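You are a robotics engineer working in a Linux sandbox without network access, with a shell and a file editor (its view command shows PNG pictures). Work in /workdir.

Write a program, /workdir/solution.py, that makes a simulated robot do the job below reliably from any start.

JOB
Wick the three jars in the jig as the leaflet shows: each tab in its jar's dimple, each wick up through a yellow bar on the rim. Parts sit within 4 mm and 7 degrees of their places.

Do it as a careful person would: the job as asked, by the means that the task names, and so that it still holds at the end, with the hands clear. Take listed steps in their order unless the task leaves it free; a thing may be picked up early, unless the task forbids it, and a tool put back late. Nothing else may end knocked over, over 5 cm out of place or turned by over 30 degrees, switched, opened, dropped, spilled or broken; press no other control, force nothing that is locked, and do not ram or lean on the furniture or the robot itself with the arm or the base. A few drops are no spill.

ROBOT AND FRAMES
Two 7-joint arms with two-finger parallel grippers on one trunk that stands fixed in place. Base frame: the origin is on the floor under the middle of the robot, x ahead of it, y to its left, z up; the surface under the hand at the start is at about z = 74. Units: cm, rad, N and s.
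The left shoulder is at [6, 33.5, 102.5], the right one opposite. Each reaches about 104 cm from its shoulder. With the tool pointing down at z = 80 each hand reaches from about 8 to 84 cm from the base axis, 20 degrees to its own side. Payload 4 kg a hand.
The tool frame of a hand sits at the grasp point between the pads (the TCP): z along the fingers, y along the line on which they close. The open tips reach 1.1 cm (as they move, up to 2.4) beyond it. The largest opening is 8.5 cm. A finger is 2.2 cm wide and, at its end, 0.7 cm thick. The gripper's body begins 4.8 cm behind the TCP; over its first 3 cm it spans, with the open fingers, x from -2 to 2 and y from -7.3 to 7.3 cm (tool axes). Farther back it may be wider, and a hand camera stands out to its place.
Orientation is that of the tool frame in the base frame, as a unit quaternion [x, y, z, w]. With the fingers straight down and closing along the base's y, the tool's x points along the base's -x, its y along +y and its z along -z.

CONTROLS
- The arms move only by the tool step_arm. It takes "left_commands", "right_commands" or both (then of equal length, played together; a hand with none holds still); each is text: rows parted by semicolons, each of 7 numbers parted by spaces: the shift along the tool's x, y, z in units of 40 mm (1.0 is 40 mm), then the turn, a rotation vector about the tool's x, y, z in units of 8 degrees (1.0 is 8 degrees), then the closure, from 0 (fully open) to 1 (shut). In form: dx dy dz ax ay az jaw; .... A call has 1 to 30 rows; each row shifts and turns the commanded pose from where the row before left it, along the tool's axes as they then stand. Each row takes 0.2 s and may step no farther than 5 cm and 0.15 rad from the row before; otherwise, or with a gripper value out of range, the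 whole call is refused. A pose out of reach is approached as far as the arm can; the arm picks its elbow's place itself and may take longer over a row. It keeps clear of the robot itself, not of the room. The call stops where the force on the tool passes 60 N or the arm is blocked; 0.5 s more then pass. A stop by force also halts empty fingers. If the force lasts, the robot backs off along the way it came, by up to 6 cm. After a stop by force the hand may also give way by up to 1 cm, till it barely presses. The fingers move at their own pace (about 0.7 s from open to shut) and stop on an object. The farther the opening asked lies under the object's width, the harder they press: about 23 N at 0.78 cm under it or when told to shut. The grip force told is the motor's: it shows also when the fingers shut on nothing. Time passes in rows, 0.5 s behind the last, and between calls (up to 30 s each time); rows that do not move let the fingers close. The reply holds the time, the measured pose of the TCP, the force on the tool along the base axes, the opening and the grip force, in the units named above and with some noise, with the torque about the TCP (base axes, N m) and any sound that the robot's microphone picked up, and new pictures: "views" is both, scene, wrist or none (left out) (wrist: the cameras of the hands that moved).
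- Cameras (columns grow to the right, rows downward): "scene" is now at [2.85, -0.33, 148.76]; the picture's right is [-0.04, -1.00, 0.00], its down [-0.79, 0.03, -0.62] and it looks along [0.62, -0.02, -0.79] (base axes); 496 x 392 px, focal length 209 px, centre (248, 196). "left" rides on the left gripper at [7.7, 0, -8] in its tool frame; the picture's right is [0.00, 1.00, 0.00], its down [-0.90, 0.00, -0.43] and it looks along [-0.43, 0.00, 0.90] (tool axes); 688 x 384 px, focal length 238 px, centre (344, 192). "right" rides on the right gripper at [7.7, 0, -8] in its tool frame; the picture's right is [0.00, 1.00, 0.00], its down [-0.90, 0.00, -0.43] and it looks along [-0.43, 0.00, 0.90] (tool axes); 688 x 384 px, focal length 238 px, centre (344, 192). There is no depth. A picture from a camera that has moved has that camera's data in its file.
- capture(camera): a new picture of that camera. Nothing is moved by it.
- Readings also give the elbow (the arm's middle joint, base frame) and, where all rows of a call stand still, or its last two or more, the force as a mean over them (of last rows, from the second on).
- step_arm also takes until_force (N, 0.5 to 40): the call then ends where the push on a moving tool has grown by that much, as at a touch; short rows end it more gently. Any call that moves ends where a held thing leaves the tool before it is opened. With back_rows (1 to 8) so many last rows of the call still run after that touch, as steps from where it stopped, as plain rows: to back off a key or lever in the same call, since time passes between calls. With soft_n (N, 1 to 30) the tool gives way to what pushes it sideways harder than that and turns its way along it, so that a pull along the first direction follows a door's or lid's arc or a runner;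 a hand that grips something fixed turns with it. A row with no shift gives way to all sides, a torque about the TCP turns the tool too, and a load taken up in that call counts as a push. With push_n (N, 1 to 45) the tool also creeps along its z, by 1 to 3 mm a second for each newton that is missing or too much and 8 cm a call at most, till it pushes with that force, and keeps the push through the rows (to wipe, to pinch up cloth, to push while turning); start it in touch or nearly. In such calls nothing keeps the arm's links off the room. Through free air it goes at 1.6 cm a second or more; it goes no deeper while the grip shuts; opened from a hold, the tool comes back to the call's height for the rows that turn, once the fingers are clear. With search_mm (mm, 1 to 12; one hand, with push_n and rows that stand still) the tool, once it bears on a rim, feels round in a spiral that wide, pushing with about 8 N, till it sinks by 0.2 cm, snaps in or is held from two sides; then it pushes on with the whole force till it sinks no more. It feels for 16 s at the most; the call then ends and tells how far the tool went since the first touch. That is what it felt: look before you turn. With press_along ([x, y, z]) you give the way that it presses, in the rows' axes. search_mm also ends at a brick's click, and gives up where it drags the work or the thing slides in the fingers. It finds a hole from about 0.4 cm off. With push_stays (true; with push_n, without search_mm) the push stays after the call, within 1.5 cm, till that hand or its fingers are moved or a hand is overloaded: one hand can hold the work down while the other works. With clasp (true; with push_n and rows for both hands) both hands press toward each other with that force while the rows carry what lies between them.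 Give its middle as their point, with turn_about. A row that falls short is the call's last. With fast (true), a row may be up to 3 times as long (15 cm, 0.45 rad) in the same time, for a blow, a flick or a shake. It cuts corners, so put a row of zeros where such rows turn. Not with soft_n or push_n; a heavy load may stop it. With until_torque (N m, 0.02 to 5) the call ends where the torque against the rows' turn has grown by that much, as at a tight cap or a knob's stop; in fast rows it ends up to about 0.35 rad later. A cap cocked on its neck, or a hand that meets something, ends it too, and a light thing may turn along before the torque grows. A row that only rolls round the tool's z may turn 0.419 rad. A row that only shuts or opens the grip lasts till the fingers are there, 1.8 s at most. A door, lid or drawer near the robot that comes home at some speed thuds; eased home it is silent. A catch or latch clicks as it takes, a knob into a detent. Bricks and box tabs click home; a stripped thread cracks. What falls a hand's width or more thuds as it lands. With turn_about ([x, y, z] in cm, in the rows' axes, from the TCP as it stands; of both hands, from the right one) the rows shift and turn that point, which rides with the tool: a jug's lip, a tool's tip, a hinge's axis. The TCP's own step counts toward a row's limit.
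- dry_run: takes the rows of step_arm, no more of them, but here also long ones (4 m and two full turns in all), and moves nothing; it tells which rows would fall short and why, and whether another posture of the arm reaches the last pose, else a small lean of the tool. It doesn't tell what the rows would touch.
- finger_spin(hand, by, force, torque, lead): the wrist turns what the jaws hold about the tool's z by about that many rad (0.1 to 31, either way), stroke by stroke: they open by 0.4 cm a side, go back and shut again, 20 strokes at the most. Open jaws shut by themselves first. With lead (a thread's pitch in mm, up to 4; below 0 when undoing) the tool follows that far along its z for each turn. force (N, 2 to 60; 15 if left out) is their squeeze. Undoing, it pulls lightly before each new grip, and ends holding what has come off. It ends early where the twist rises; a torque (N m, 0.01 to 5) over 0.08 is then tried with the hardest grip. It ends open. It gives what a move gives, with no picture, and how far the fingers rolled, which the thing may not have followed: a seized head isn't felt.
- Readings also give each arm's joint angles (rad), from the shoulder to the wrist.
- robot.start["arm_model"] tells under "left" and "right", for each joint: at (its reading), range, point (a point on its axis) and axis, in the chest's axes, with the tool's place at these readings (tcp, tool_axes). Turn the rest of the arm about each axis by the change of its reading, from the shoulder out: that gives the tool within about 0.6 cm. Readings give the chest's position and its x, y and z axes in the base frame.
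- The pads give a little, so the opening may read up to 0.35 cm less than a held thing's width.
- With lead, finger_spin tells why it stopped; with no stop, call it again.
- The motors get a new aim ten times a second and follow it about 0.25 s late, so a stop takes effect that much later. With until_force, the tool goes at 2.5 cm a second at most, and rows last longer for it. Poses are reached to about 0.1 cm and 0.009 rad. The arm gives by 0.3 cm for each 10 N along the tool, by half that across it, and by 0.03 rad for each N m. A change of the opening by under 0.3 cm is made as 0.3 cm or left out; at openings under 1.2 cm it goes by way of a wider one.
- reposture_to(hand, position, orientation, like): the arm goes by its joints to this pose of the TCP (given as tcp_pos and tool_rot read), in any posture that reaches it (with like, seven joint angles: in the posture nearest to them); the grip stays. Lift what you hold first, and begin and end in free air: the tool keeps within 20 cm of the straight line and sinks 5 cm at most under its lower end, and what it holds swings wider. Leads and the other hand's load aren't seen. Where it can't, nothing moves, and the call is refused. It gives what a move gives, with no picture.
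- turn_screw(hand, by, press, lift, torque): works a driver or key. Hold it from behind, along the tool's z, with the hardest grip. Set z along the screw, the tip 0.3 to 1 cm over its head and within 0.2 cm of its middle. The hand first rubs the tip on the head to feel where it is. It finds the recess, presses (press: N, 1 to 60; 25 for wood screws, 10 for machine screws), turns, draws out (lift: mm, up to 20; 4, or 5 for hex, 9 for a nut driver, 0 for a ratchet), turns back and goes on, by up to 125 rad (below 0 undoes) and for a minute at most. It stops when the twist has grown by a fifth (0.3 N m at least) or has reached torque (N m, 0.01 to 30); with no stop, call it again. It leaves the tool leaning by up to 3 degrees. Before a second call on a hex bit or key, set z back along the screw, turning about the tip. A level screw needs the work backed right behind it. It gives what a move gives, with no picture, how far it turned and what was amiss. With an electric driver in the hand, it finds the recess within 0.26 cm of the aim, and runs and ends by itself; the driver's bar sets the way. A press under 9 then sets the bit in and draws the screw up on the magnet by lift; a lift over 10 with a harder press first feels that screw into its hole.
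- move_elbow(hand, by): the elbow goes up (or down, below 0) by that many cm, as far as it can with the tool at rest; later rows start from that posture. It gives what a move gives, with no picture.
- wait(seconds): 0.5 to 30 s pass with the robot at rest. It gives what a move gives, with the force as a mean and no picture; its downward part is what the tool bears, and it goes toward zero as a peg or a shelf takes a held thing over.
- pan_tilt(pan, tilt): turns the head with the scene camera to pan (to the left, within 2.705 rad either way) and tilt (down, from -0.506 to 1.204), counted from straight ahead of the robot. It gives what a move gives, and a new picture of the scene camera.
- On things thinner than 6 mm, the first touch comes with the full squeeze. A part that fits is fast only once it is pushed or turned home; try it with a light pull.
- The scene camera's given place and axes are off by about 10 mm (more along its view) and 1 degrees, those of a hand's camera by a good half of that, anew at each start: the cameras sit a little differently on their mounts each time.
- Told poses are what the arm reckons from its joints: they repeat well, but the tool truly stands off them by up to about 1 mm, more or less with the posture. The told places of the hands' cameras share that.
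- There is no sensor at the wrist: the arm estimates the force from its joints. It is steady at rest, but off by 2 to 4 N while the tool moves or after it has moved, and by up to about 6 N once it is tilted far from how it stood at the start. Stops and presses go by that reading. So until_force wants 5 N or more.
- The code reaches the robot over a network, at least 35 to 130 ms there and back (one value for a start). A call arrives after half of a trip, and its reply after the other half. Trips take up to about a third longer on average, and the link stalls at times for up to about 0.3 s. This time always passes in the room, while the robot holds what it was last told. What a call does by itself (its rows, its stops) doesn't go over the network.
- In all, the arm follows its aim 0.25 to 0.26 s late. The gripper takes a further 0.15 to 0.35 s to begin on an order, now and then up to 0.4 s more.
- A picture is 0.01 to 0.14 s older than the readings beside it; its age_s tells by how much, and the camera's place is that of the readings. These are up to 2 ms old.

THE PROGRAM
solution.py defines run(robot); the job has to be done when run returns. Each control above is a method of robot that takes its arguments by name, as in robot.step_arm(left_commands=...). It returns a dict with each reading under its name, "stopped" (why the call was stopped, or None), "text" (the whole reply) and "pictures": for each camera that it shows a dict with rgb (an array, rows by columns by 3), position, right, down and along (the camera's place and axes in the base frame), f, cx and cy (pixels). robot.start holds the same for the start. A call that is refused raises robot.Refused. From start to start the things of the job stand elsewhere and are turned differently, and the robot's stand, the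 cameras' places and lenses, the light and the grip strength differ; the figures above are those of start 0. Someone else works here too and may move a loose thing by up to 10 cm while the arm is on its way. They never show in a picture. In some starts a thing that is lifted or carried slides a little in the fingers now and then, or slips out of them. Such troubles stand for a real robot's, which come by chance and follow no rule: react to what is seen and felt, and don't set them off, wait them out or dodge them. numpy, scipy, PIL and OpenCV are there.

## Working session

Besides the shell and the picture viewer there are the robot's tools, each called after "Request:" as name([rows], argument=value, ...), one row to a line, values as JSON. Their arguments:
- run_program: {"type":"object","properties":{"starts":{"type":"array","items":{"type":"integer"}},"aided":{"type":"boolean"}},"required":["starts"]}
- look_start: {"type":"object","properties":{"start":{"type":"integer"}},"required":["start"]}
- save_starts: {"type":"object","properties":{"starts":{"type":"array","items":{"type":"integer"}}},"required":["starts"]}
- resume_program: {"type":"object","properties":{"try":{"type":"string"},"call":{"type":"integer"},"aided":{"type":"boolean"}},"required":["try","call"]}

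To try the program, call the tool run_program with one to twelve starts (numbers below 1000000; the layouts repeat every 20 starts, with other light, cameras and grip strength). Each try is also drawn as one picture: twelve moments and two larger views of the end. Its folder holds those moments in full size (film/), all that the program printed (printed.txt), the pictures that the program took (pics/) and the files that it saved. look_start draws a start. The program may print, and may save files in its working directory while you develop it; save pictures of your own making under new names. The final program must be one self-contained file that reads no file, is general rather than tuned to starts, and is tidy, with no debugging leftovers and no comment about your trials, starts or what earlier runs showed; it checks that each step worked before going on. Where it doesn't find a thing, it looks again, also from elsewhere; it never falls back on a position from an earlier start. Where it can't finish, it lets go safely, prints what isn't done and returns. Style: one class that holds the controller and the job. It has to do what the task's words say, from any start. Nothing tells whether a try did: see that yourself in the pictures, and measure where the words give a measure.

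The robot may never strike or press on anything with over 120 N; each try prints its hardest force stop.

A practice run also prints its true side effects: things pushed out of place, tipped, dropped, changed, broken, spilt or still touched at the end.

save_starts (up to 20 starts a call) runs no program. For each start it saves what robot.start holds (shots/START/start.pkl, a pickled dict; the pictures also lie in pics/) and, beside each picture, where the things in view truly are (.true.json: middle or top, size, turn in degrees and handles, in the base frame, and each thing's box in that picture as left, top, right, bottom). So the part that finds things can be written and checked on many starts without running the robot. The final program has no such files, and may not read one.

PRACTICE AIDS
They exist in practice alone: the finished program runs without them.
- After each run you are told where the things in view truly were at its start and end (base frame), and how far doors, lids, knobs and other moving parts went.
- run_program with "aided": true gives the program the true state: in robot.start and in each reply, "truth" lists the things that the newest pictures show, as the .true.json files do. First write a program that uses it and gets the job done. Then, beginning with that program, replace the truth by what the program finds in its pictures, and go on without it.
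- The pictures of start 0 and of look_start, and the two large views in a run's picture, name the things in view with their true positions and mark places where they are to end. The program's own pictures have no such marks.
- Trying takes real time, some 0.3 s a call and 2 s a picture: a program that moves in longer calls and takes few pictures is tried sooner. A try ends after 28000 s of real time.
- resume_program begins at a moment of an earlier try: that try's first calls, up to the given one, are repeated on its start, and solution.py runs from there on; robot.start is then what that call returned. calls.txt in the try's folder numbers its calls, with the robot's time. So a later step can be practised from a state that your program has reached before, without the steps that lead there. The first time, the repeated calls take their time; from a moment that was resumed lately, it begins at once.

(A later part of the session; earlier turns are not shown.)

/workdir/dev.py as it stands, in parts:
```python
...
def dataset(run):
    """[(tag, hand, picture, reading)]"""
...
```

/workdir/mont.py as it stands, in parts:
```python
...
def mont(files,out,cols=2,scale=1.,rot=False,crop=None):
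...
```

View /workdir/pics/a.png

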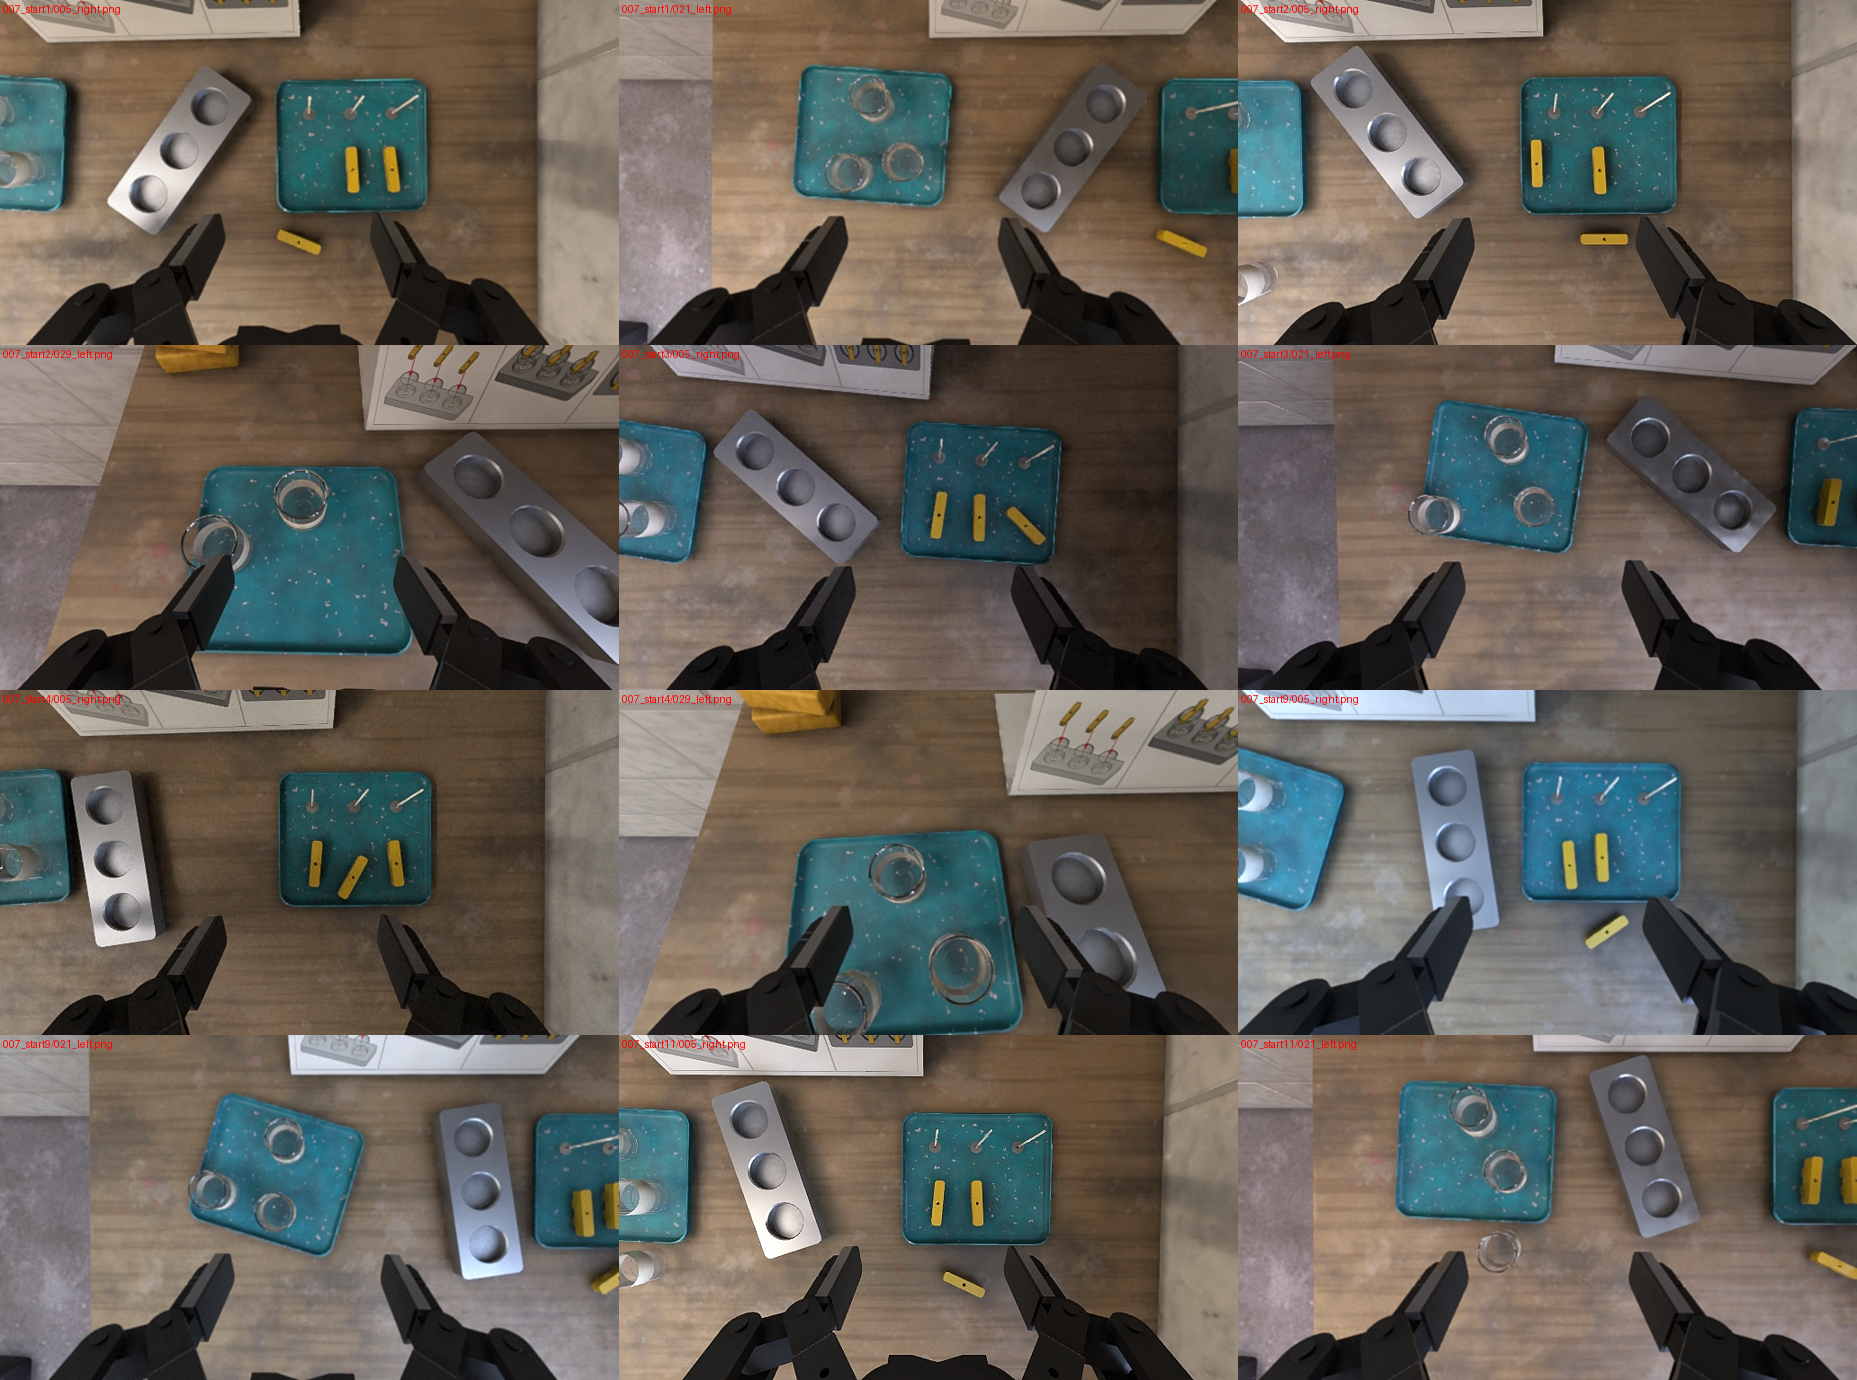

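```bash
cd /workdir && cat src/a_head.py && cat src/c_motion.py
```

```text
"""Wick three candle jars: jars into the jig, wicks into the jars, bars over the wicks.

Lengths are in cm, angles in rad, places in the base frame unless a name says otherwise.
"""
from types import SimpleNamespace as Record

import cv2
import numpy as np
from scipy import ndimage
from scipy.optimize import least_squares
from scipy.spatial.transform import Rotation

# The parts.
TRAY_HALF, TRAY_FLOOR, TRAY_LIP = np.array([12.5, 11.0]), 0.4, 1.3
JIG_HALF, JIG_HEIGHT = np.array([13.5, 4.75]), 2.6
POCKET_PITCH, POCKET_FLOOR, POCKET_MOUTH = 8.5, 1.2, 3.2
JAR_RADIUS, JAR_HEIGHT, DIMPLE_FLOOR = 2.8, 5.8, 0.6
WICK_LENGTH, TAB_RADIUS = 8.6, 1.0
BAR_HALF, BAR_HEIGHT, BAR_FEET = np.array([3.7, 0.8]), 1.5, 0.5

# The robot.
HANDS = ("left", "right")
FULL_GAP = 8.5
UP = np.array([0.0, 0.0, 1.0])
DEG = np.pi / 180


def unit(v):
    return v / np.linalg.norm(v, axis=-1, keepdims=True)


def turn(rotvec):
    return Rotation.from_rotvec(rotvec).as_matrix()


def rotvec(matrix):
    return Rotation.from_matrix(matrix).as_rotvec()


def level(angle):
    """The horizontal unit vector at this bearing."""
    return np.stack([np.cos(angle), np.sin(angle), np.zeros_like(angle)], -1)


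def wrap(angle, period=2 * np.pi):
    return (angle + period / 2) % period - period / 2


def tool_axes(heading, lean):
    """Fingers down, leaning toward `heading`, with the camera on that side of the hand."""
    x = np.cos(lean) * level(heading) + np.sin(lean) * UP
    z = np.sin(lean) * level(heading) - np.cos(lean) * UP
    return np.stack([x, np.cross(z, x), z], -1)


def tip_reach(gap):
    """How far the finger tips stand beyond the TCP; they swing on links of 5.7 cm."""
    return np.sqrt(5.7 ** 2 - (gap / 2 - 0.5) ** 2) - 3.3


def hand_hull(gap):
    """Points on the outside of fingers, body and camera, in the tool frame."""
    tip, half = tip_reach(gap), gap / 2
    knuckle = 4.6 + 0.32 * gap
    slabs = [(tip, 1.1, half, half + 0.7), (tip - 0.5, 1.1, half, half + 0.7),
             (tip - 1.1, 1.1, half, half + 1.35), (tip - 2.2, 1.1, half, half + 1.4),
             (tip - 3.7, 1.4, half, half + 2.0), (-4.8, 2.0, 0.0, knuckle - 0.8),
             (-6.3, 2.0, 0.0, knuckle), (-7.8, 3.8, 0.0, knuckle), (-10.5, 3.8, 0.0, 4.0),
             (-14.0, 4.6, 0.0, 4.6)]
    points = [(x, side * y, z) for z, wide, inner, outer in slabs for side in (-1, 1)
              for x in np.linspace(-wide, wide, 5)
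              for y in np.linspace(inner, outer, 2 + int(outer - inner))]
    points += [(x, y, z) for x, z in ((5.5, -8.0), (7.7, -7.5), (9.8, -7.5), (10.5, -10.5))
               for y in np.linspace(-6.5, 6.5, 11)]
    return np.array(points)


def box_distance(xy, centre, yaw, half):
    """Signed distance of points from a turned rectangle."""
    along, across = level(yaw)[:2], level(yaw + np.pi / 2)[:2]
    d = np.abs(np.stack([(xy - centre) @ along, (xy - centre) @ across], -1)) - half
    return np.linalg.norm(np.maximum(d, 0), axis=-1) + np.minimum(d.max(-1), 0)


class WickingJob:
    """Drives the two arms and does the job."""

    def __init__(self, robot):
        self.robot = robot
        self.reading = robot.start
        self.aim = {hand: self.pose(hand) for hand in HANDS}
        self.gap = {hand: FULL_GAP for hand in HANDS}
        self.table = 74.0
        self.wall = min(self.aim["right"][0][1] - 10.0, -46.0)
        self.things = []

    # ------------------------------------------------------------------ kinematics

    def pose(self, hand):
        return (np.array(self.reading[hand + "_tcp_pos"], float),
                Rotation.from_quat(self.reading[hand + "_tool_rot"]).as_matrix())

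    def joints(self, hand):
        return np.array(self.reading[hand + "_joint angles"], float)

    def forward(self, hand, q):
        """TCP, tool axes, joint points and joint axes for a batch of postures."""
        model = self.robot.start["arm_model"][hand]
        axes = np.tile(np.array(self.robot.start["chest axes"], float).T, (len(q), 1, 1))
        shift = np.tile(np.array(self.robot.start["chest position"], float), (len(q), 1))
        points, directions = [], []
        for i in range(7):
            point, axis = np.array(model["point"][i]), unit(np.array(model["axis"][i]))
            points.append(axes @ point + shift)
            directions.append(axes @ axis)
            axes = axes @ turn(np.outer(q[:, i] - model["at"][i], axis))
            shift = points[-1] - axes @ point
        return (axes @ np.array(model["tcp"]) + shift, axes @ np.array(model["tool_axes"]).T,
                np.stack(points, 1), np.stack(directions, 1))

    def ik_step(self, hand, q, place, axes):
        """The least joint motion toward these poses, as the arm makes it, and what was missing."""
        tcp, now, points, directions = self.forward(hand, q)
        jacobian = np.concatenate([np.cross(directions, tcp[:, None] - points) / 100, directions], 2)
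        miss = np.concatenate([(place - tcp) / 100, rotvec(axes @ now.transpose(0, 2, 1))], 1)
        square = jacobian.transpose(0, 2, 1) @ jacobian + 1e-5 * np.eye(6)
        step = (jacobian @ np.linalg.solve(square, miss[..., None]))[..., 0]
        step /= np.maximum(1, np.abs(step).max(1, keepdims=True) / 0.4)
        return q + step, np.linalg.norm(miss * [100, 100, 100, 20, 20, 20], axis=1)

    def ease(self, hand, q):
        """Room left to joint limits, wall and other arm: 1 is plenty, 0 is none."""
        limits = np.array(self.robot.start["arm_model"][hand]["range"])
        tcp, axes, points, _ = self.forward(hand, q)
        room = np.minimum(q - limits[:, 0], limits[:, 1] - q).min(1)
        links = np.concatenate([points[:, 2:], (tcp - 6 * axes[:, :, 2])[:, None],
                                (tcp + axes @ [6.0, 0.0, -9.0])[:, None]], 1)
        other = HANDS[hand == "left"]
        far_tcp, _, far, _ = self.forward(other, self.joints(other)[None])
        far = np.concatenate([far[0, 2:], (far[0, 6:] + far_tcp) / 2, far_tcp])
        apart = np.linalg.norm(links[:, :, None] - far, axis=-1).min((1, 2))
        return np.min([(room - 0.05) / 0.35, (q[:, 3] - 0.3) / 0.5, (apart - 17) / 6,
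                       (links[..., 1].min(1) - 8 - self.wall) / 5,
                       (points[:, 3, 2] - self.table - 25) / 10, np.ones(len(q))], 0)

    def follow(self, hand, q, place, axes, steps):
        """Predict straight moves: the end postures, the least ease on the way, the joint travel."""
        start, start_axes, _, _ = self.forward(hand, q)
        swing = rotvec(axes @ start_axes.transpose(0, 2, 1))
        least, travel = np.ones(len(q)), np.zeros(len(q))
        for share in [*np.linspace(0, 1, steps + 1)[1:], 1.0, 1.0]:
            after, miss = self.ik_step(hand, q, start + share * (place - start),
                                       turn(share * swing) @ start_axes)
            travel += np.linalg.norm(after - q, axis=1)
            q = after
            least = np.minimum(least, self.ease(hand, q))
        return q, np.where(miss < 0.2, least, -1 - miss), travel

    def postures(self, hand, place, axes):
        """Postures with the elbow swung to either side for each pose: (pose index, q, ease)."""
        model = self.robot.start["arm_model"][hand]
        sense = np.sign(model["axis"][0][2])
        swings = np.array([-0.7, -0.35, 0.0, 0.35, 0.7])
        index, swing = np.repeat(np.arange(len(place)), len(swings)), np.tile(swings, len(place))
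        place, axes = place[index], axes[index]
        reach = place - 31 * axes[:, :, 2] - model["point"][1]
        bearing = np.arctan2(reach[:, 1], reach[:, 0])
        roll = wrap(np.arctan2(axes[:, 0, 1], -axes[:, 1, 1]) - bearing)
        q = np.tile([0.0, 0.65, 0.0, 1.55, 0.0, 0.7, 0.0], (len(index), 1))
        q[:, 0], q[:, 2], q[:, 6] = sense * bearing + swing, 1.8 * swing, sense * roll
        for _ in range(16):
            q, miss = self.ik_step(hand, q, place, axes)
        q = wrap(q)
        return index, q, np.where(miss < 0.05, self.ease(hand, q), -1 - miss)

    def clearance(self, place, axes, gap, ignore=()):
        """The least distance of the hand, at each of these poses, from the known things."""
        hull = place[:, None] + hand_hull(gap) @ axes.transpose(0, 2, 1)
        xy, least = hull[..., :2], np.full(len(place), 5.0)
        for thing in self.things:
            if any(thing is other for other in ignore):
                continue
            if thing.kind == "tray":
                beside = np.abs(box_distance(xy, thing.at[:2], thing.yaw, TRAY_HALF - 0.35)) - 0.35
            elif thing.half is None:
                beside = np.linalg.norm(xy - thing.at[:2], axis=-1) - thing.radius
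            else:
                beside = box_distance(xy, thing.at[:2], thing.yaw, thing.half)
            least = np.minimum(least, np.maximum(beside, hull[..., 2] - thing.top).min(1))
        return least

    def choose(self, hand, plans):
        """The best of these plans, with the posture to begin it in.

        A plan has a list of poses, joined by straight moves, and a cost of its own.
        """
        if not plans:
            return None
        legs = [(np.array([plan.poses[i][0] for plan in plans]),
                 np.array([plan.poses[i][1] for plan in plans])) for i in range(len(plans[0].poses))]
        index, first, least = self.postures(hand, *legs[0])
        keep = least > 0
        if not keep.any():
            return None
        index, first, least = index[keep], first[keep], least[keep]
        q, travel = first, 0.3 * np.linalg.norm(first - self.joints(hand), axis=1)
        for before, (place, axes) in zip(legs, legs[1:]):
            length = np.linalg.norm(place - before[0], axis=1).max()
            swing = np.linalg.norm(rotvec(axes @ before[1].transpose(0, 2, 1)), axis=1).max()
            q, ease, moved = self.follow(hand, q, place[index], axes[index],
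                                         int(max(length / 4, swing / 0.2)) + 1)
            least, travel = np.minimum(least, ease), travel + moved
        cost = np.array([plan.cost for plan in plans])[index] + 6 * (1 - least) ** 2 + 0.4 * travel
        best = np.argmin(np.where(least > 0, cost, np.inf))
        if least[best] <= 0:
            return None
        plan = plans[index[best]]
        plan.posture, plan.ease = first[best], least[best]
        return plan

    # ------------------------------------------------------------------ motion

    def send(self, hand, rows, **options):
        """Play rows of (shift, turn) in the tool's axes, with the opening last asked for."""
        jaw = float(np.clip(1 - self.gap[hand] / FULL_GAP, 0, 1))
        text = "; ".join(" ".join(f"{v:.5f}" for v in (*shift / 4, *swing / (8 * DEG), jaw))
                         for shift, swing in rows)
        self.reading = self.robot.step_arm(**{hand + "_commands": text}, **options)
        return self.reading["stopped"]

    def move(self, hand, place, axes=None, step=4.0, **options):
        """Go straight to a pose; tells why the move was stopped, if it was."""
        start, start_axes = self.aim[hand]
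        place, axes = np.array(place, float), start_axes if axes is None else axes
        swing = rotvec(start_axes.T @ axes)
        count = int(max(np.linalg.norm(place - start) / step, np.linalg.norm(swing) / 0.14)) + 1
        rows = [((start_axes @ turn(swing * k / count)).T @ (place - start) / count, swing / count)
                for k in range(count)]
        stopped = None
        while rows and not stopped:
            stopped, rows = self.send(hand, rows[:30], **options), rows[30:]
        reached, reached_axes = self.pose(hand)
        if not stopped and (np.linalg.norm(reached - place) > 0.6
                            or np.linalg.norm(rotvec(reached_axes.T @ axes)) > 2.5 * DEG):
            stopped = "the arm fell short"
        self.aim[hand] = (reached, reached_axes) if stopped else (place, axes)
        return stopped

    def set_gap(self, hand, gap):
        """Open or shut the fingers; gives the opening that they then have."""
        self.gap[hand] = gap
        self.send(hand, [(np.zeros(3), np.zeros(3))])
        return self.reading[hand + "_finger_gap"]

    def reposture(self, hand, place, axes, posture):
        self.reading = self.robot.reposture_to(
            hand=hand, position=[float(v) for v in place], like=[float(v) for v in posture],
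            orientation=[float(v) for v in Rotation.from_matrix(axes).as_quat()])
        self.aim[hand] = (place, axes)
```

```bash
cd /workdir && cat src/z_dev3.py && cat dev.py && cat mont.py && cat ba0.py && ls runs shots
```

```text
    # dev planning
    def grip_on(self,kind,style,lean):
        """(height of TCP above foot, part ahead of TCP, width, open gap)"""
        if kind=='jar': return 4.8,0.,5.6,7.6
        if kind=='wick': return WICK_LENGTH+.2,1.1*np.cos(lean)+2.4*np.sin(lean)-.85,.3,3.
        width=2*BAR_HALF[int(style=='sides')]; tip=tip_reach(width)
        ahead=tip*np.sin(lean)-1.1*np.cos(lean)+min(1.,.75/np.tan(2*lean))
        return .25+1.1*np.sin(lean)+tip*np.cos(lean),ahead,width,min(FULL_GAP,width+1.6)

    def plan_carry(self,hand,part,foot,yaw):
        plans=[]
        for style in (('ends','sides') if part.kind=='bar' else (None,)):
            for lean in np.array([15,25,35])*DEG:
                high,ahead,width,gap=self.grip_on(part.kind,style,lean)
                if style:
                    o=np.pi/2*(style=='ends'); A=part.yaw+o+np.array([0,np.pi]); B=yaw+np.pi/2+o+np.array([0,np.pi])
                else: A=np.arange(12)*30*DEG; B=yaw+np.arange(18)*20*DEG
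                pa,Ra=part.at+high*UP-ahead*level(A),tool_axes(A,lean); pb,Rb=foot+high*UP-ahead*level(B),tool_axes(B,lean)
                ca=np.minimum(self.clearance(pa,Ra,gap,[part]),self.clearance(pa,Ra,width,[part]))
                ig=[t for t in self.things if t.kind!='jig' and np.linalg.norm(t.at[:2]-foot[:2])<1]+[part]
                cb=self.clearance(pb,Rb,min(FULL_GAP,width+1.2),ig)
                z=82. if part.kind=='jar' else 85.5
                for i in np.flatnonzero(ca>.15):
                    for k in np.flatnonzero(cb>.3):
                        if abs(wrap(A[i]-B[k]))>160*DEG: continue
                        cost=abs(lean-25*DEG)*2+max(0,1-ca[i])*2+max(0,.8-cb[k])*2+(.5 if style=='sides' else 0)+(0 if style else .8*abs(np.sin(B[k]-yaw)))
                        plans.append(Record(cost=cost,style=style,lean=lean,width=width,gap=gap,a=A[i],b=B[k],clear=(ca[i],cb[k]),poses=[(pa[i]+UP*(12 if part.kind!='wick' else 9),Ra[i]),(pa[i],Ra[i]),(pa[i]+UP*(z-part.at[2]),Ra[i]),(pb[k]+UP*(z-foot[2]),Rb[k]),(pb[k],Rb[k])]))
        return self.choose(hand,plans)

import time,pickle
NAMES={'candle jar':'jar','tabbed wick':'wick','centring bar':'bar','jar jig':'jig','jar tray':'tray','wick tray':'tray'}
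class Rec:
    def __init__(s,r): s.r=r; s.start=r.start; s.Refused=r.Refused; s.log=[]; s.tag='start'; s.add(r.start)
    def add(s,o):
        if o.get('pictures'): s.log.append(dict({k:v for k,v in o.items() if k not in('pictures','text')},tag=s.tag,pics={c:{k:v for k,v in p.items() if k!='rgb'} for c,p in o['pictures'].items()}))
    def __getattr__(s,n):
        def f(**kw):
            o=getattr(s.r,n)(**kw); s.add(o); return o
        return f
def run(robot):
    robot=Rec(robot)
    try: run2(robot)
    finally: pickle.dump(robot.log,open('log.pkl','wb'))
def run2(robot):
    j=WickingJob(robot)
    def update(truth):
        for t in truth:
            k=NAMES.get(t['name'])
            if not k: continue
            at=np.array([*t['centre'][:2],t['foot_top_z'][0]])
            same=[x for x in j.things if x.kind==k and (k!='tray' or x.name==t['name'])]
            cur=[np.array(u['centre'][:2]) for u in truth if u['name']==t['name']]
            near=[x for x in same if np.linalg.norm(x.at[:2]-at[:2])<1.2 or k in('jig','tray')]
            if not near and len(same)==3: near=sorted([x for x in same if not x.done and min(np.linalg.norm(x.at[:2]-c) for c in cur)>=1.2],key=lambda x:np.linalg.norm(x.at-at))
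            if near: x=near[0]
            else: x=Record(kind=k,name=t['name'],done=False); j.things.append(x)
            x.at=at; x.yaw=t['yaw']*DEG; x.top=t['foot_top_z'][1]; x.tilt=t['tilt']; x.half={'bar':BAR_HALF,'jig':JIG_HALF}.get(k); x.radius={'jar':2.8,'wick':.6}.get(k)
    def look(h,tag,upd=True):
        robot.tag=tag; j.send(h,[(np.zeros(3),np.zeros(3))]*2,views='wrist')
        if upd: update(j.reading['truth'])
    def go(h,p,R=None,**kw):
        s=j.move(h,p,R,**kw)
        if s and 'as much as was asked' not in s: print('   STOP',h,j.reading['time'],s)
        return s
    def begin(h,plan):
        if j.aim[h][0][2]<91: go(h,[*j.aim[h][0][:2],92])
        j.reposture(h,*plan.poses[0],plan.posture)
    def park(h): begin(h,j.choose(h,[Record(poses=[(np.array([40,36*(1 if h=='left' else -.9),100.]),tool_axes(0.,5*DEG))],cost=0)]))
    update(robot.start['truth'])
    wt=[t for t in j.things if t.name=='wick tray'][0]; j.wall=wt.at[1]-31
    jig=[t for t in j.things if t.kind=='jig'][0]
    park('left')
    for h in('right','left'):
        s=1 if h=='left' else -1
        c=np.array([*(wt.at[:2] if s<0 else np.mean([t.at[:2] for t in j.things if t.kind=='jar'],0)),74.])+[-4,-3*s,0]
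        def view(psi,lean,off,z):
            R=tool_axes(psi*DEG,lean*DEG); return (c+np.array([*off,z])-R@[7.7,0,-8],R)
        V=[view(0,25,(0,-5*s),36),view(70*s,25,(0,0),28),view(110*s,0,(-2,6*s),28),view(0,42,(-3,0),27),view(-70*s,10,(0,-9*s),28)]
        for v in V:
            plan=j.choose(h,[Record(poses=[(v[0]+[dx,0,0],v[1])],cost=dx*.1) for dx in (0,3,6,9)])
            if plan: begin(h,plan); look(h,'survey')
            else: print('no view')
        if s<0: park(h)
    def held(h,part,ref,tag):
        look(h,tag+' '+part.kind,False); p,R=j.pose(h)
        ts=[t for t in j.reading['truth'] if t['name']==part.name]
        if not ts: print('   ',tag,'not seen'); return None
        t=min(ts,key=lambda t:np.linalg.norm(t['centre']-p-(R@ref if ref is not None else 0))); o=R.T@(t['centre']-p)
        if ref is not None and (np.linalg.norm(o-ref)>.22 or t['tilt']>1): print('    SLID',tag,j.reading['time'],np.round(o-ref,2),t['centre'],'tilt',t['tilt'],'yaw',t['yaw'],'gap',j.reading[h+'_finger_gap'])
        return o
    for kind,h in(('jar','left'),('wick','right'),('bar','right')):
        if kind=='wick': park('left')
        todo=[1,0,-1]
        for attempt in range(6):
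            if not todo: break
            parts=[t for t in j.things if t.kind==kind and not t.done and t.tilt<8]
            if not parts: break
            part=min(parts,key=lambda t:np.linalg.norm(t.at-jig.at)); a=wrap(jig.yaw,np.pi)
            def target(): return np.array([*(jig.at+todo[0]*8.5*level(a))[:2],{'jar':75.2,'wick':75.8,'bar':80.5}[kind]])
            foot=target(); plan=j.plan_carry(h,part,foot,a)
            if plan is None: print(kind,'NO PLAN',part.at); part.tilt=99; continue
            print(kind,j.reading['time'],part.at,plan.style,np.round([plan.lean/DEG,wrap(plan.a)/DEG,wrap(plan.b-a)/DEG]),np.round([plan.ease,*plan.clear],2))
            at0=part.at.copy(); begin(h,plan); j.set_gap(h,plan.gap); look(h,'hover '+kind)
            def moved(w):
                if np.linalg.norm(part.at-at0)>.3: print('    MOVED',w,j.reading['time'],part.at,part.yaw/DEG); return True
            if moved('hover'): continue
            g,R=plan.poses[1]
            go(h,g+UP*{'jar':4.6,'wick':3.5,'bar':3}[kind]); look(h,'near '+kind)
            if moved('near'): continue
            go(h,g,step=1.5); look(h,'around '+kind)
            if moved('around'): continue
            j.set_gap(h,max(0,plan.width-.8)); ref=held(h,part,None,'shut')
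            st=go(h,*plan.poses[2],step=3); held(h,part,ref,'lifted')
            st=st or go(h,*plan.poses[3],step=3); o=held(h,part,ref,'over')
            if st or abs(j.reading[h+'_finger_gap']-plan.width)>.2:
                print('    LOST',j.reading['text'][-300:] if st else ''); j.set_gap(h,8.5); go(h,j.aim[h][0]+5*UP); look(h,'lost '+kind,False)
                print('    ',[(t['centre'],t['tilt'],t['foot_top_z']) for t in j.reading['truth'] if t['name']==part.name]); update(j.reading['truth']); continue
            update([t for t in j.reading['truth'] if t['name']=='jar jig'])
            d,R=plan.poses[4]; d=d+target()-foot
            if o is not None and np.linalg.norm(o-ref)>.22: d=d-R@(o-ref)
            st=go(h,d+UP*{'jar':2.2,'wick':1.4,'bar':4.6}[kind],step=2.5); held(h,part,ref,'close')
            go(h,d-.6*UP,step=.4,until_force=5); print('    down',np.round(j.pose(h)[0]-d,2))
            j.set_gap(h,min(8.5,plan.width+1.3)); go(h,j.aim[h][0]+UP*(9 if kind!='wick' else 6),step=3)
            part.at=foot; look(h,'after '+kind); part.done=True; todo.pop(0); print('    at',np.round(part.at-foot,2),part.tilt)
            if kind!='jar': go(h,j.aim[h][0]-8*level(plan.b)); look(h,'back '+kind)
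    park('right')
import json,numpy as np,cv2,glob
from PIL import Image
def load(f):
    d=json.load(open(f.replace('.png','.json')))
    p={k:(np.array(v) if isinstance(v,list) else v) for k,v in d.items()}
    p['rgb']=np.array(Image.open(f).convert('RGB')); return p
def pics(run,hand): return sorted(glob.glob(f'runs/{run}/pics/*_{hand}.png'))
import pickle
def dataset(run):
    """[(tag, hand, picture, reading)]"""
    log=pickle.load(open(f'runs/{run}/log.pkl','rb')); files={c:pics(run,c) for c in('left','right','scene')}; out=[]
    for r in log:
        for c in r['pics']:
            f=files[c].pop(0); p=load(f); p['file']=f
            assert np.allclose(p['position'],r['pics'][c]['position'],atol=.02),f
            out.append((r['tag'],c,p,r))
    return out
import sys
from PIL import Image, ImageDraw
def mont(files,out,cols=2,scale=1.,rot=False,crop=None):
    ims=[]
    for f in files:
        im=Image.open(f).convert('RGB')
        if crop: im=im.crop(crop)
        if rot: im=im.rotate(180)
        im=im.resize((int(im.width*scale),int(im.height*scale)),Image.BICUBIC)
        ImageDraw.Draw(im).text((3,3),'/'.join(f.split('/')[-3::2]),fill=(255,0,0)); ims.append(im)
    w=max(i.width for i in ims);h=max(i.height for i in ims)
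    W=Image.new('RGB',(w*cols,h*((len(ims)+cols-1)//cols)))
    for i,im in enumerate(ims): W.paste(im,((i%cols)*w,(i//cols)*h))
    W.save(out)
from dev import *
from scipy.optimize import least_squares
from scipy.spatial.transform import Rotation as Rot
import time,pickle
# told mount
M=[]
for s in range(20):
    d=pickle.load(open(f'shots/{s}/start.pkl','rb'))
    for h in('left','right'):
        p=d['pictures'][h];R=Rot.from_quat(d[h+'_tool_rot']).as_matrix()
        M.append(np.r_[R.T@(p['position']-d[h+'_tcp_pos']),R.T@p['along'],R.T@p['right']])
print(np.mean(M,0).round(4),np.std(M,0).round(4))
def cam(p,d):
    R=np.stack([p['right'],p['down'],p['along']],1)
    return p['position']+R@d[:3],R@Rot.from_rotvec(d[3:6]).as_matrix()
def proj(p,d,X):
    c,R=cam(p,d);Y=(X-c)@R; xy=Y[...,:2]/Y[...,2:]
    if len(d)>6: xy=xy*(1+d[6]+d[7]*(xy**2).sum(-1,keepdims=True))
    return xy*p['f']+[p['cx']-.5,p['cy']-.5]
def ortho(p,d,z,x0,y0,n,res):
    X,Y=np.meshgrid(x0+np.arange(n)*res,y0+np.arange(n)*res,indexing='xy')
    uv=proj(p,d,np.stack([X,Y,np.full_like(X,z)],-1)).astype('f4')
    m=np.ones(p['rgb'].shape[:2],'u1'); m[235:,:]=0; m[235:,300:390]=1
    return cv2.remap(p['rgb'],uv[...,0],uv[...,1],cv2.INTER_CUBIC),cv2.remap(m,uv[...,0],uv[...,1],cv2.INTER_NEAREST)
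for h,c in(('right',(58,-28)),('left',(60,26))):
    P=[load(f) for f in pics('005_start0',h)[1:9]]
    d=np.zeros(6);res=.08;n=700;x0,y0=c[0]-28,c[1]-28
    for it,S in enumerate((30,6)):
        O=[ortho(p,d,74.4,x0,y0,n,res) for p in P]
        G=[cv2.GaussianBlur(o[0].astype('f4').mean(2),(0,0),1) for o in O]; G=[g-cv2.GaussianBlur(g,(0,0),6) for g in G]
        Mk=[cv2.erode(o[1],np.ones((41,41)),borderValue=0) for o in O]
        pts=cv2.goodFeaturesToTrack(G[0],300,.01,12,mask=Mk[0],blockSize=9)[:,0].astype(int)
        obs=[];w=12
        for i,(x,y) in enumerate(pts):
            t=G[0][y-w:y+w+1,x-w:x+w+1];row=[(0,x,y)]
            if min(x,y)<S+w or max(x,y)>=n-S-w: continue
            for k in range(1,len(P)):
                if not Mk[k][y,x]: continue
                r=cv2.matchTemplate(G[k][y-w-S:y+w+S+1,x-w-S:x+w+S+1],t,cv2.TM_CCOEFF_NORMED)
                b,a=np.unravel_index(r.argmax(),r.shape)
                if r[b,a]<.85 or min(a,b)==0 or max(a,b)==2*S: continue
                da=(r[b,a-1]-r[b,a+1])/2/(r[b,a-1]-2*r[b,a]+r[b,a+1]);db=(r[b-1,a]-r[b+1,a])/2/(r[b-1,a]-2*r[b,a]+r[b+1,a])
                row.append((k,x+a+da-S,y+b+db-S))
            if len(row)>=4: obs.append([(k,proj(P[k],d,np.array([x0+a*res,y0+b*res,74.4]))) for k,a,b in row])
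        UV=np.zeros((len(obs),len(P),2));W=np.zeros((len(obs),len(P)))
        for i,r in enumerate(obs):
            for k,uv in r: UV[i,k]=uv;W[i,k]=1
        def tri(d):
            A=np.zeros((len(obs),3,3));B=np.zeros((len(obs),3))
            for k,p in enumerate(P):
                c_,R=cam(p,d);xy=(UV[:,k]-[p['cx']-.5,p['cy']-.5])/p['f']
                if len(d)>6: xy=xy/(1+d[6]+d[7]*(xy**2).sum(-1,keepdims=True))
                v=np.c_[xy,np.ones(len(xy))]@R.T;v/=np.linalg.norm(v,axis=1,keepdims=True)
                N=(np.eye(3)-v[:,:,None]*v[:,None])*W[:,k,None,None];A+=N;B+=N@c_
            return np.linalg.solve(A,B[...,None])[...,0]
        def f(d):
            X=tri(d);return np.stack([(proj(p,d,X)-UV[:,k])*W[:,k,None] for k,p in enumerate(P)],1).ravel()
        r=least_squares(f,d,loss='cauchy',f_scale=.4,x_scale=[1,1,1,.02,.02,.02]);d=r.x
        e=r.fun.reshape(len(obs),-1,2);X=tri(d)
        print(h,len(obs),W.sum(0),d[:3].round(3),np.degrees(d[3:]).round(3),'med',np.median(np.linalg.norm(e,axis=2)[W>0]))
    print(' per view',[np.median(e[W[:,k]>0,k],0).round(2).tolist() for k in range(len(P))]); print(' z',np.histogram(X[:,2],np.arange(73.5,75.1,.1))[0])
    r=least_squares(f,np.r_[d,0,0],loss='cauchy',f_scale=.4,x_scale=[1,1,1,.02,.02,.02,.01,.01]);print(' with f,k1',r.x.round(4),np.median(np.linalg.norm(r.fun.reshape(len(obs),-1,2),axis=2)[W>0]))
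    np.save(f'cal_{h}.npy',d)
runs:
002_start1
003_start0
004_start0
005_start0
006_start0
007_start1
007_start11
007_start2
007_start3
007_start4
007_start9

shots:
0
1
10
11
12
13
14
15
16
17
18
19
2
3
4
5
6
7
8
9
```

```bash
cd /workdir && python -c "
from dev import *
from mont import mont
D=dataset('007_start1')
for i,(t,h,p,r) in enumerate(D): print(i,t,h[0],end=' | ')
mont([p['file'] for t,h,p,r in D if t=='survey'][:10],'m.png',cols=2)
print(D[0][3]['truth'][:3])
"; ls shots/0/pics
```

```text
0 start s | 1 start r | 2 start l | 3 survey r | 4 survey r | 5 survey r | 6 survey r | 7 survey r | 8 survey l | 9 survey l | 10 survey l | 11 survey l | 12 survey l | 13 hover jar l | 14 near jar l | 15 around jar l | 16 shut jar l | 17 lifted jar l | 18 over jar l | 19 close jar l | 20 after jar l | 21 hover jar l | 22 near jar l | 23 around jar l | 24 shut jar l | 25 lifted jar l | 26 over jar l | 27 close jar l | 28 after jar l | 29 hover jar l | 30 near jar l | 31 around jar l | 32 shut jar l | 33 lifted jar l | 34 over jar l | 35 close jar l | 36 after jar l | 37 hover wick r | 38 near wick r | 39 around wick r | 40 shut wick r | 41 lifted wick r | 42 over wick r | 43 close wick r | 44 after wick r | 45 back wick r | 46 hover wick r | 47 near wick r | 48 around wick r | 49 shut wick r | 50 lifted wick r | 51 over wick r | 52 close wick r | 53 after wick r | 54 back wick r | 55 hover wick r | 56 near wick r | 57 around wick r | 58 shut wick r | 59 lifted wick r | 60 over wick r | 61 close wick r | 62 after wick r | 63 back wick r | 64 hover bar r | 65 near bar r | 66 around bar r | 67 shut bar r | 68 lifted bar r | 69 over bar r | 70 close bar r | 71 after bar r | 72 back bar r | 73 hover bar r | 74 near bar r | 75 around bar r | 76 shut bar r | 77 lifted bar r | 78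 over bar r | 79 close bar r | 80 after bar r | 81 back bar r | 82 hover bar r | 83 near bar r | 84 around bar r | 85 shut bar r | 86 lifted bar r | 87 over bar r | 88 close bar r | 89 after bar r | 90 back bar r | [{'name': 'jar jig', 'centre': [62.2, -9.3, 75.3], 'size': [27.0, 9.5, 2.6], 'yaw': -36.0, 'tilt': 0, 'foot_top_z': [74.0, 76.6]}, {'name': 'candle jar', 'centre': [59.5, 17.1, 77.3], 'size': [5.6, 5.6, 5.8], 'yaw': -94.0, 'tilt': 0, 'foot_top_z': [74.4, 80.2]}, {'name': 'tabbed wick', 'centre': [68.3, -30.0, 78.7], 'size': [2.0, 2.0, 8.6], 'yaw': -90.0, 'tilt': 0, 'foot_top_z': [74.4, 83.0]}]
000_left.json
000_left.png
000_left.true.json
000_right.json
000_right.png
000_right.true.json
000_scene.json
000_scene.png
000_scene.true.json
```

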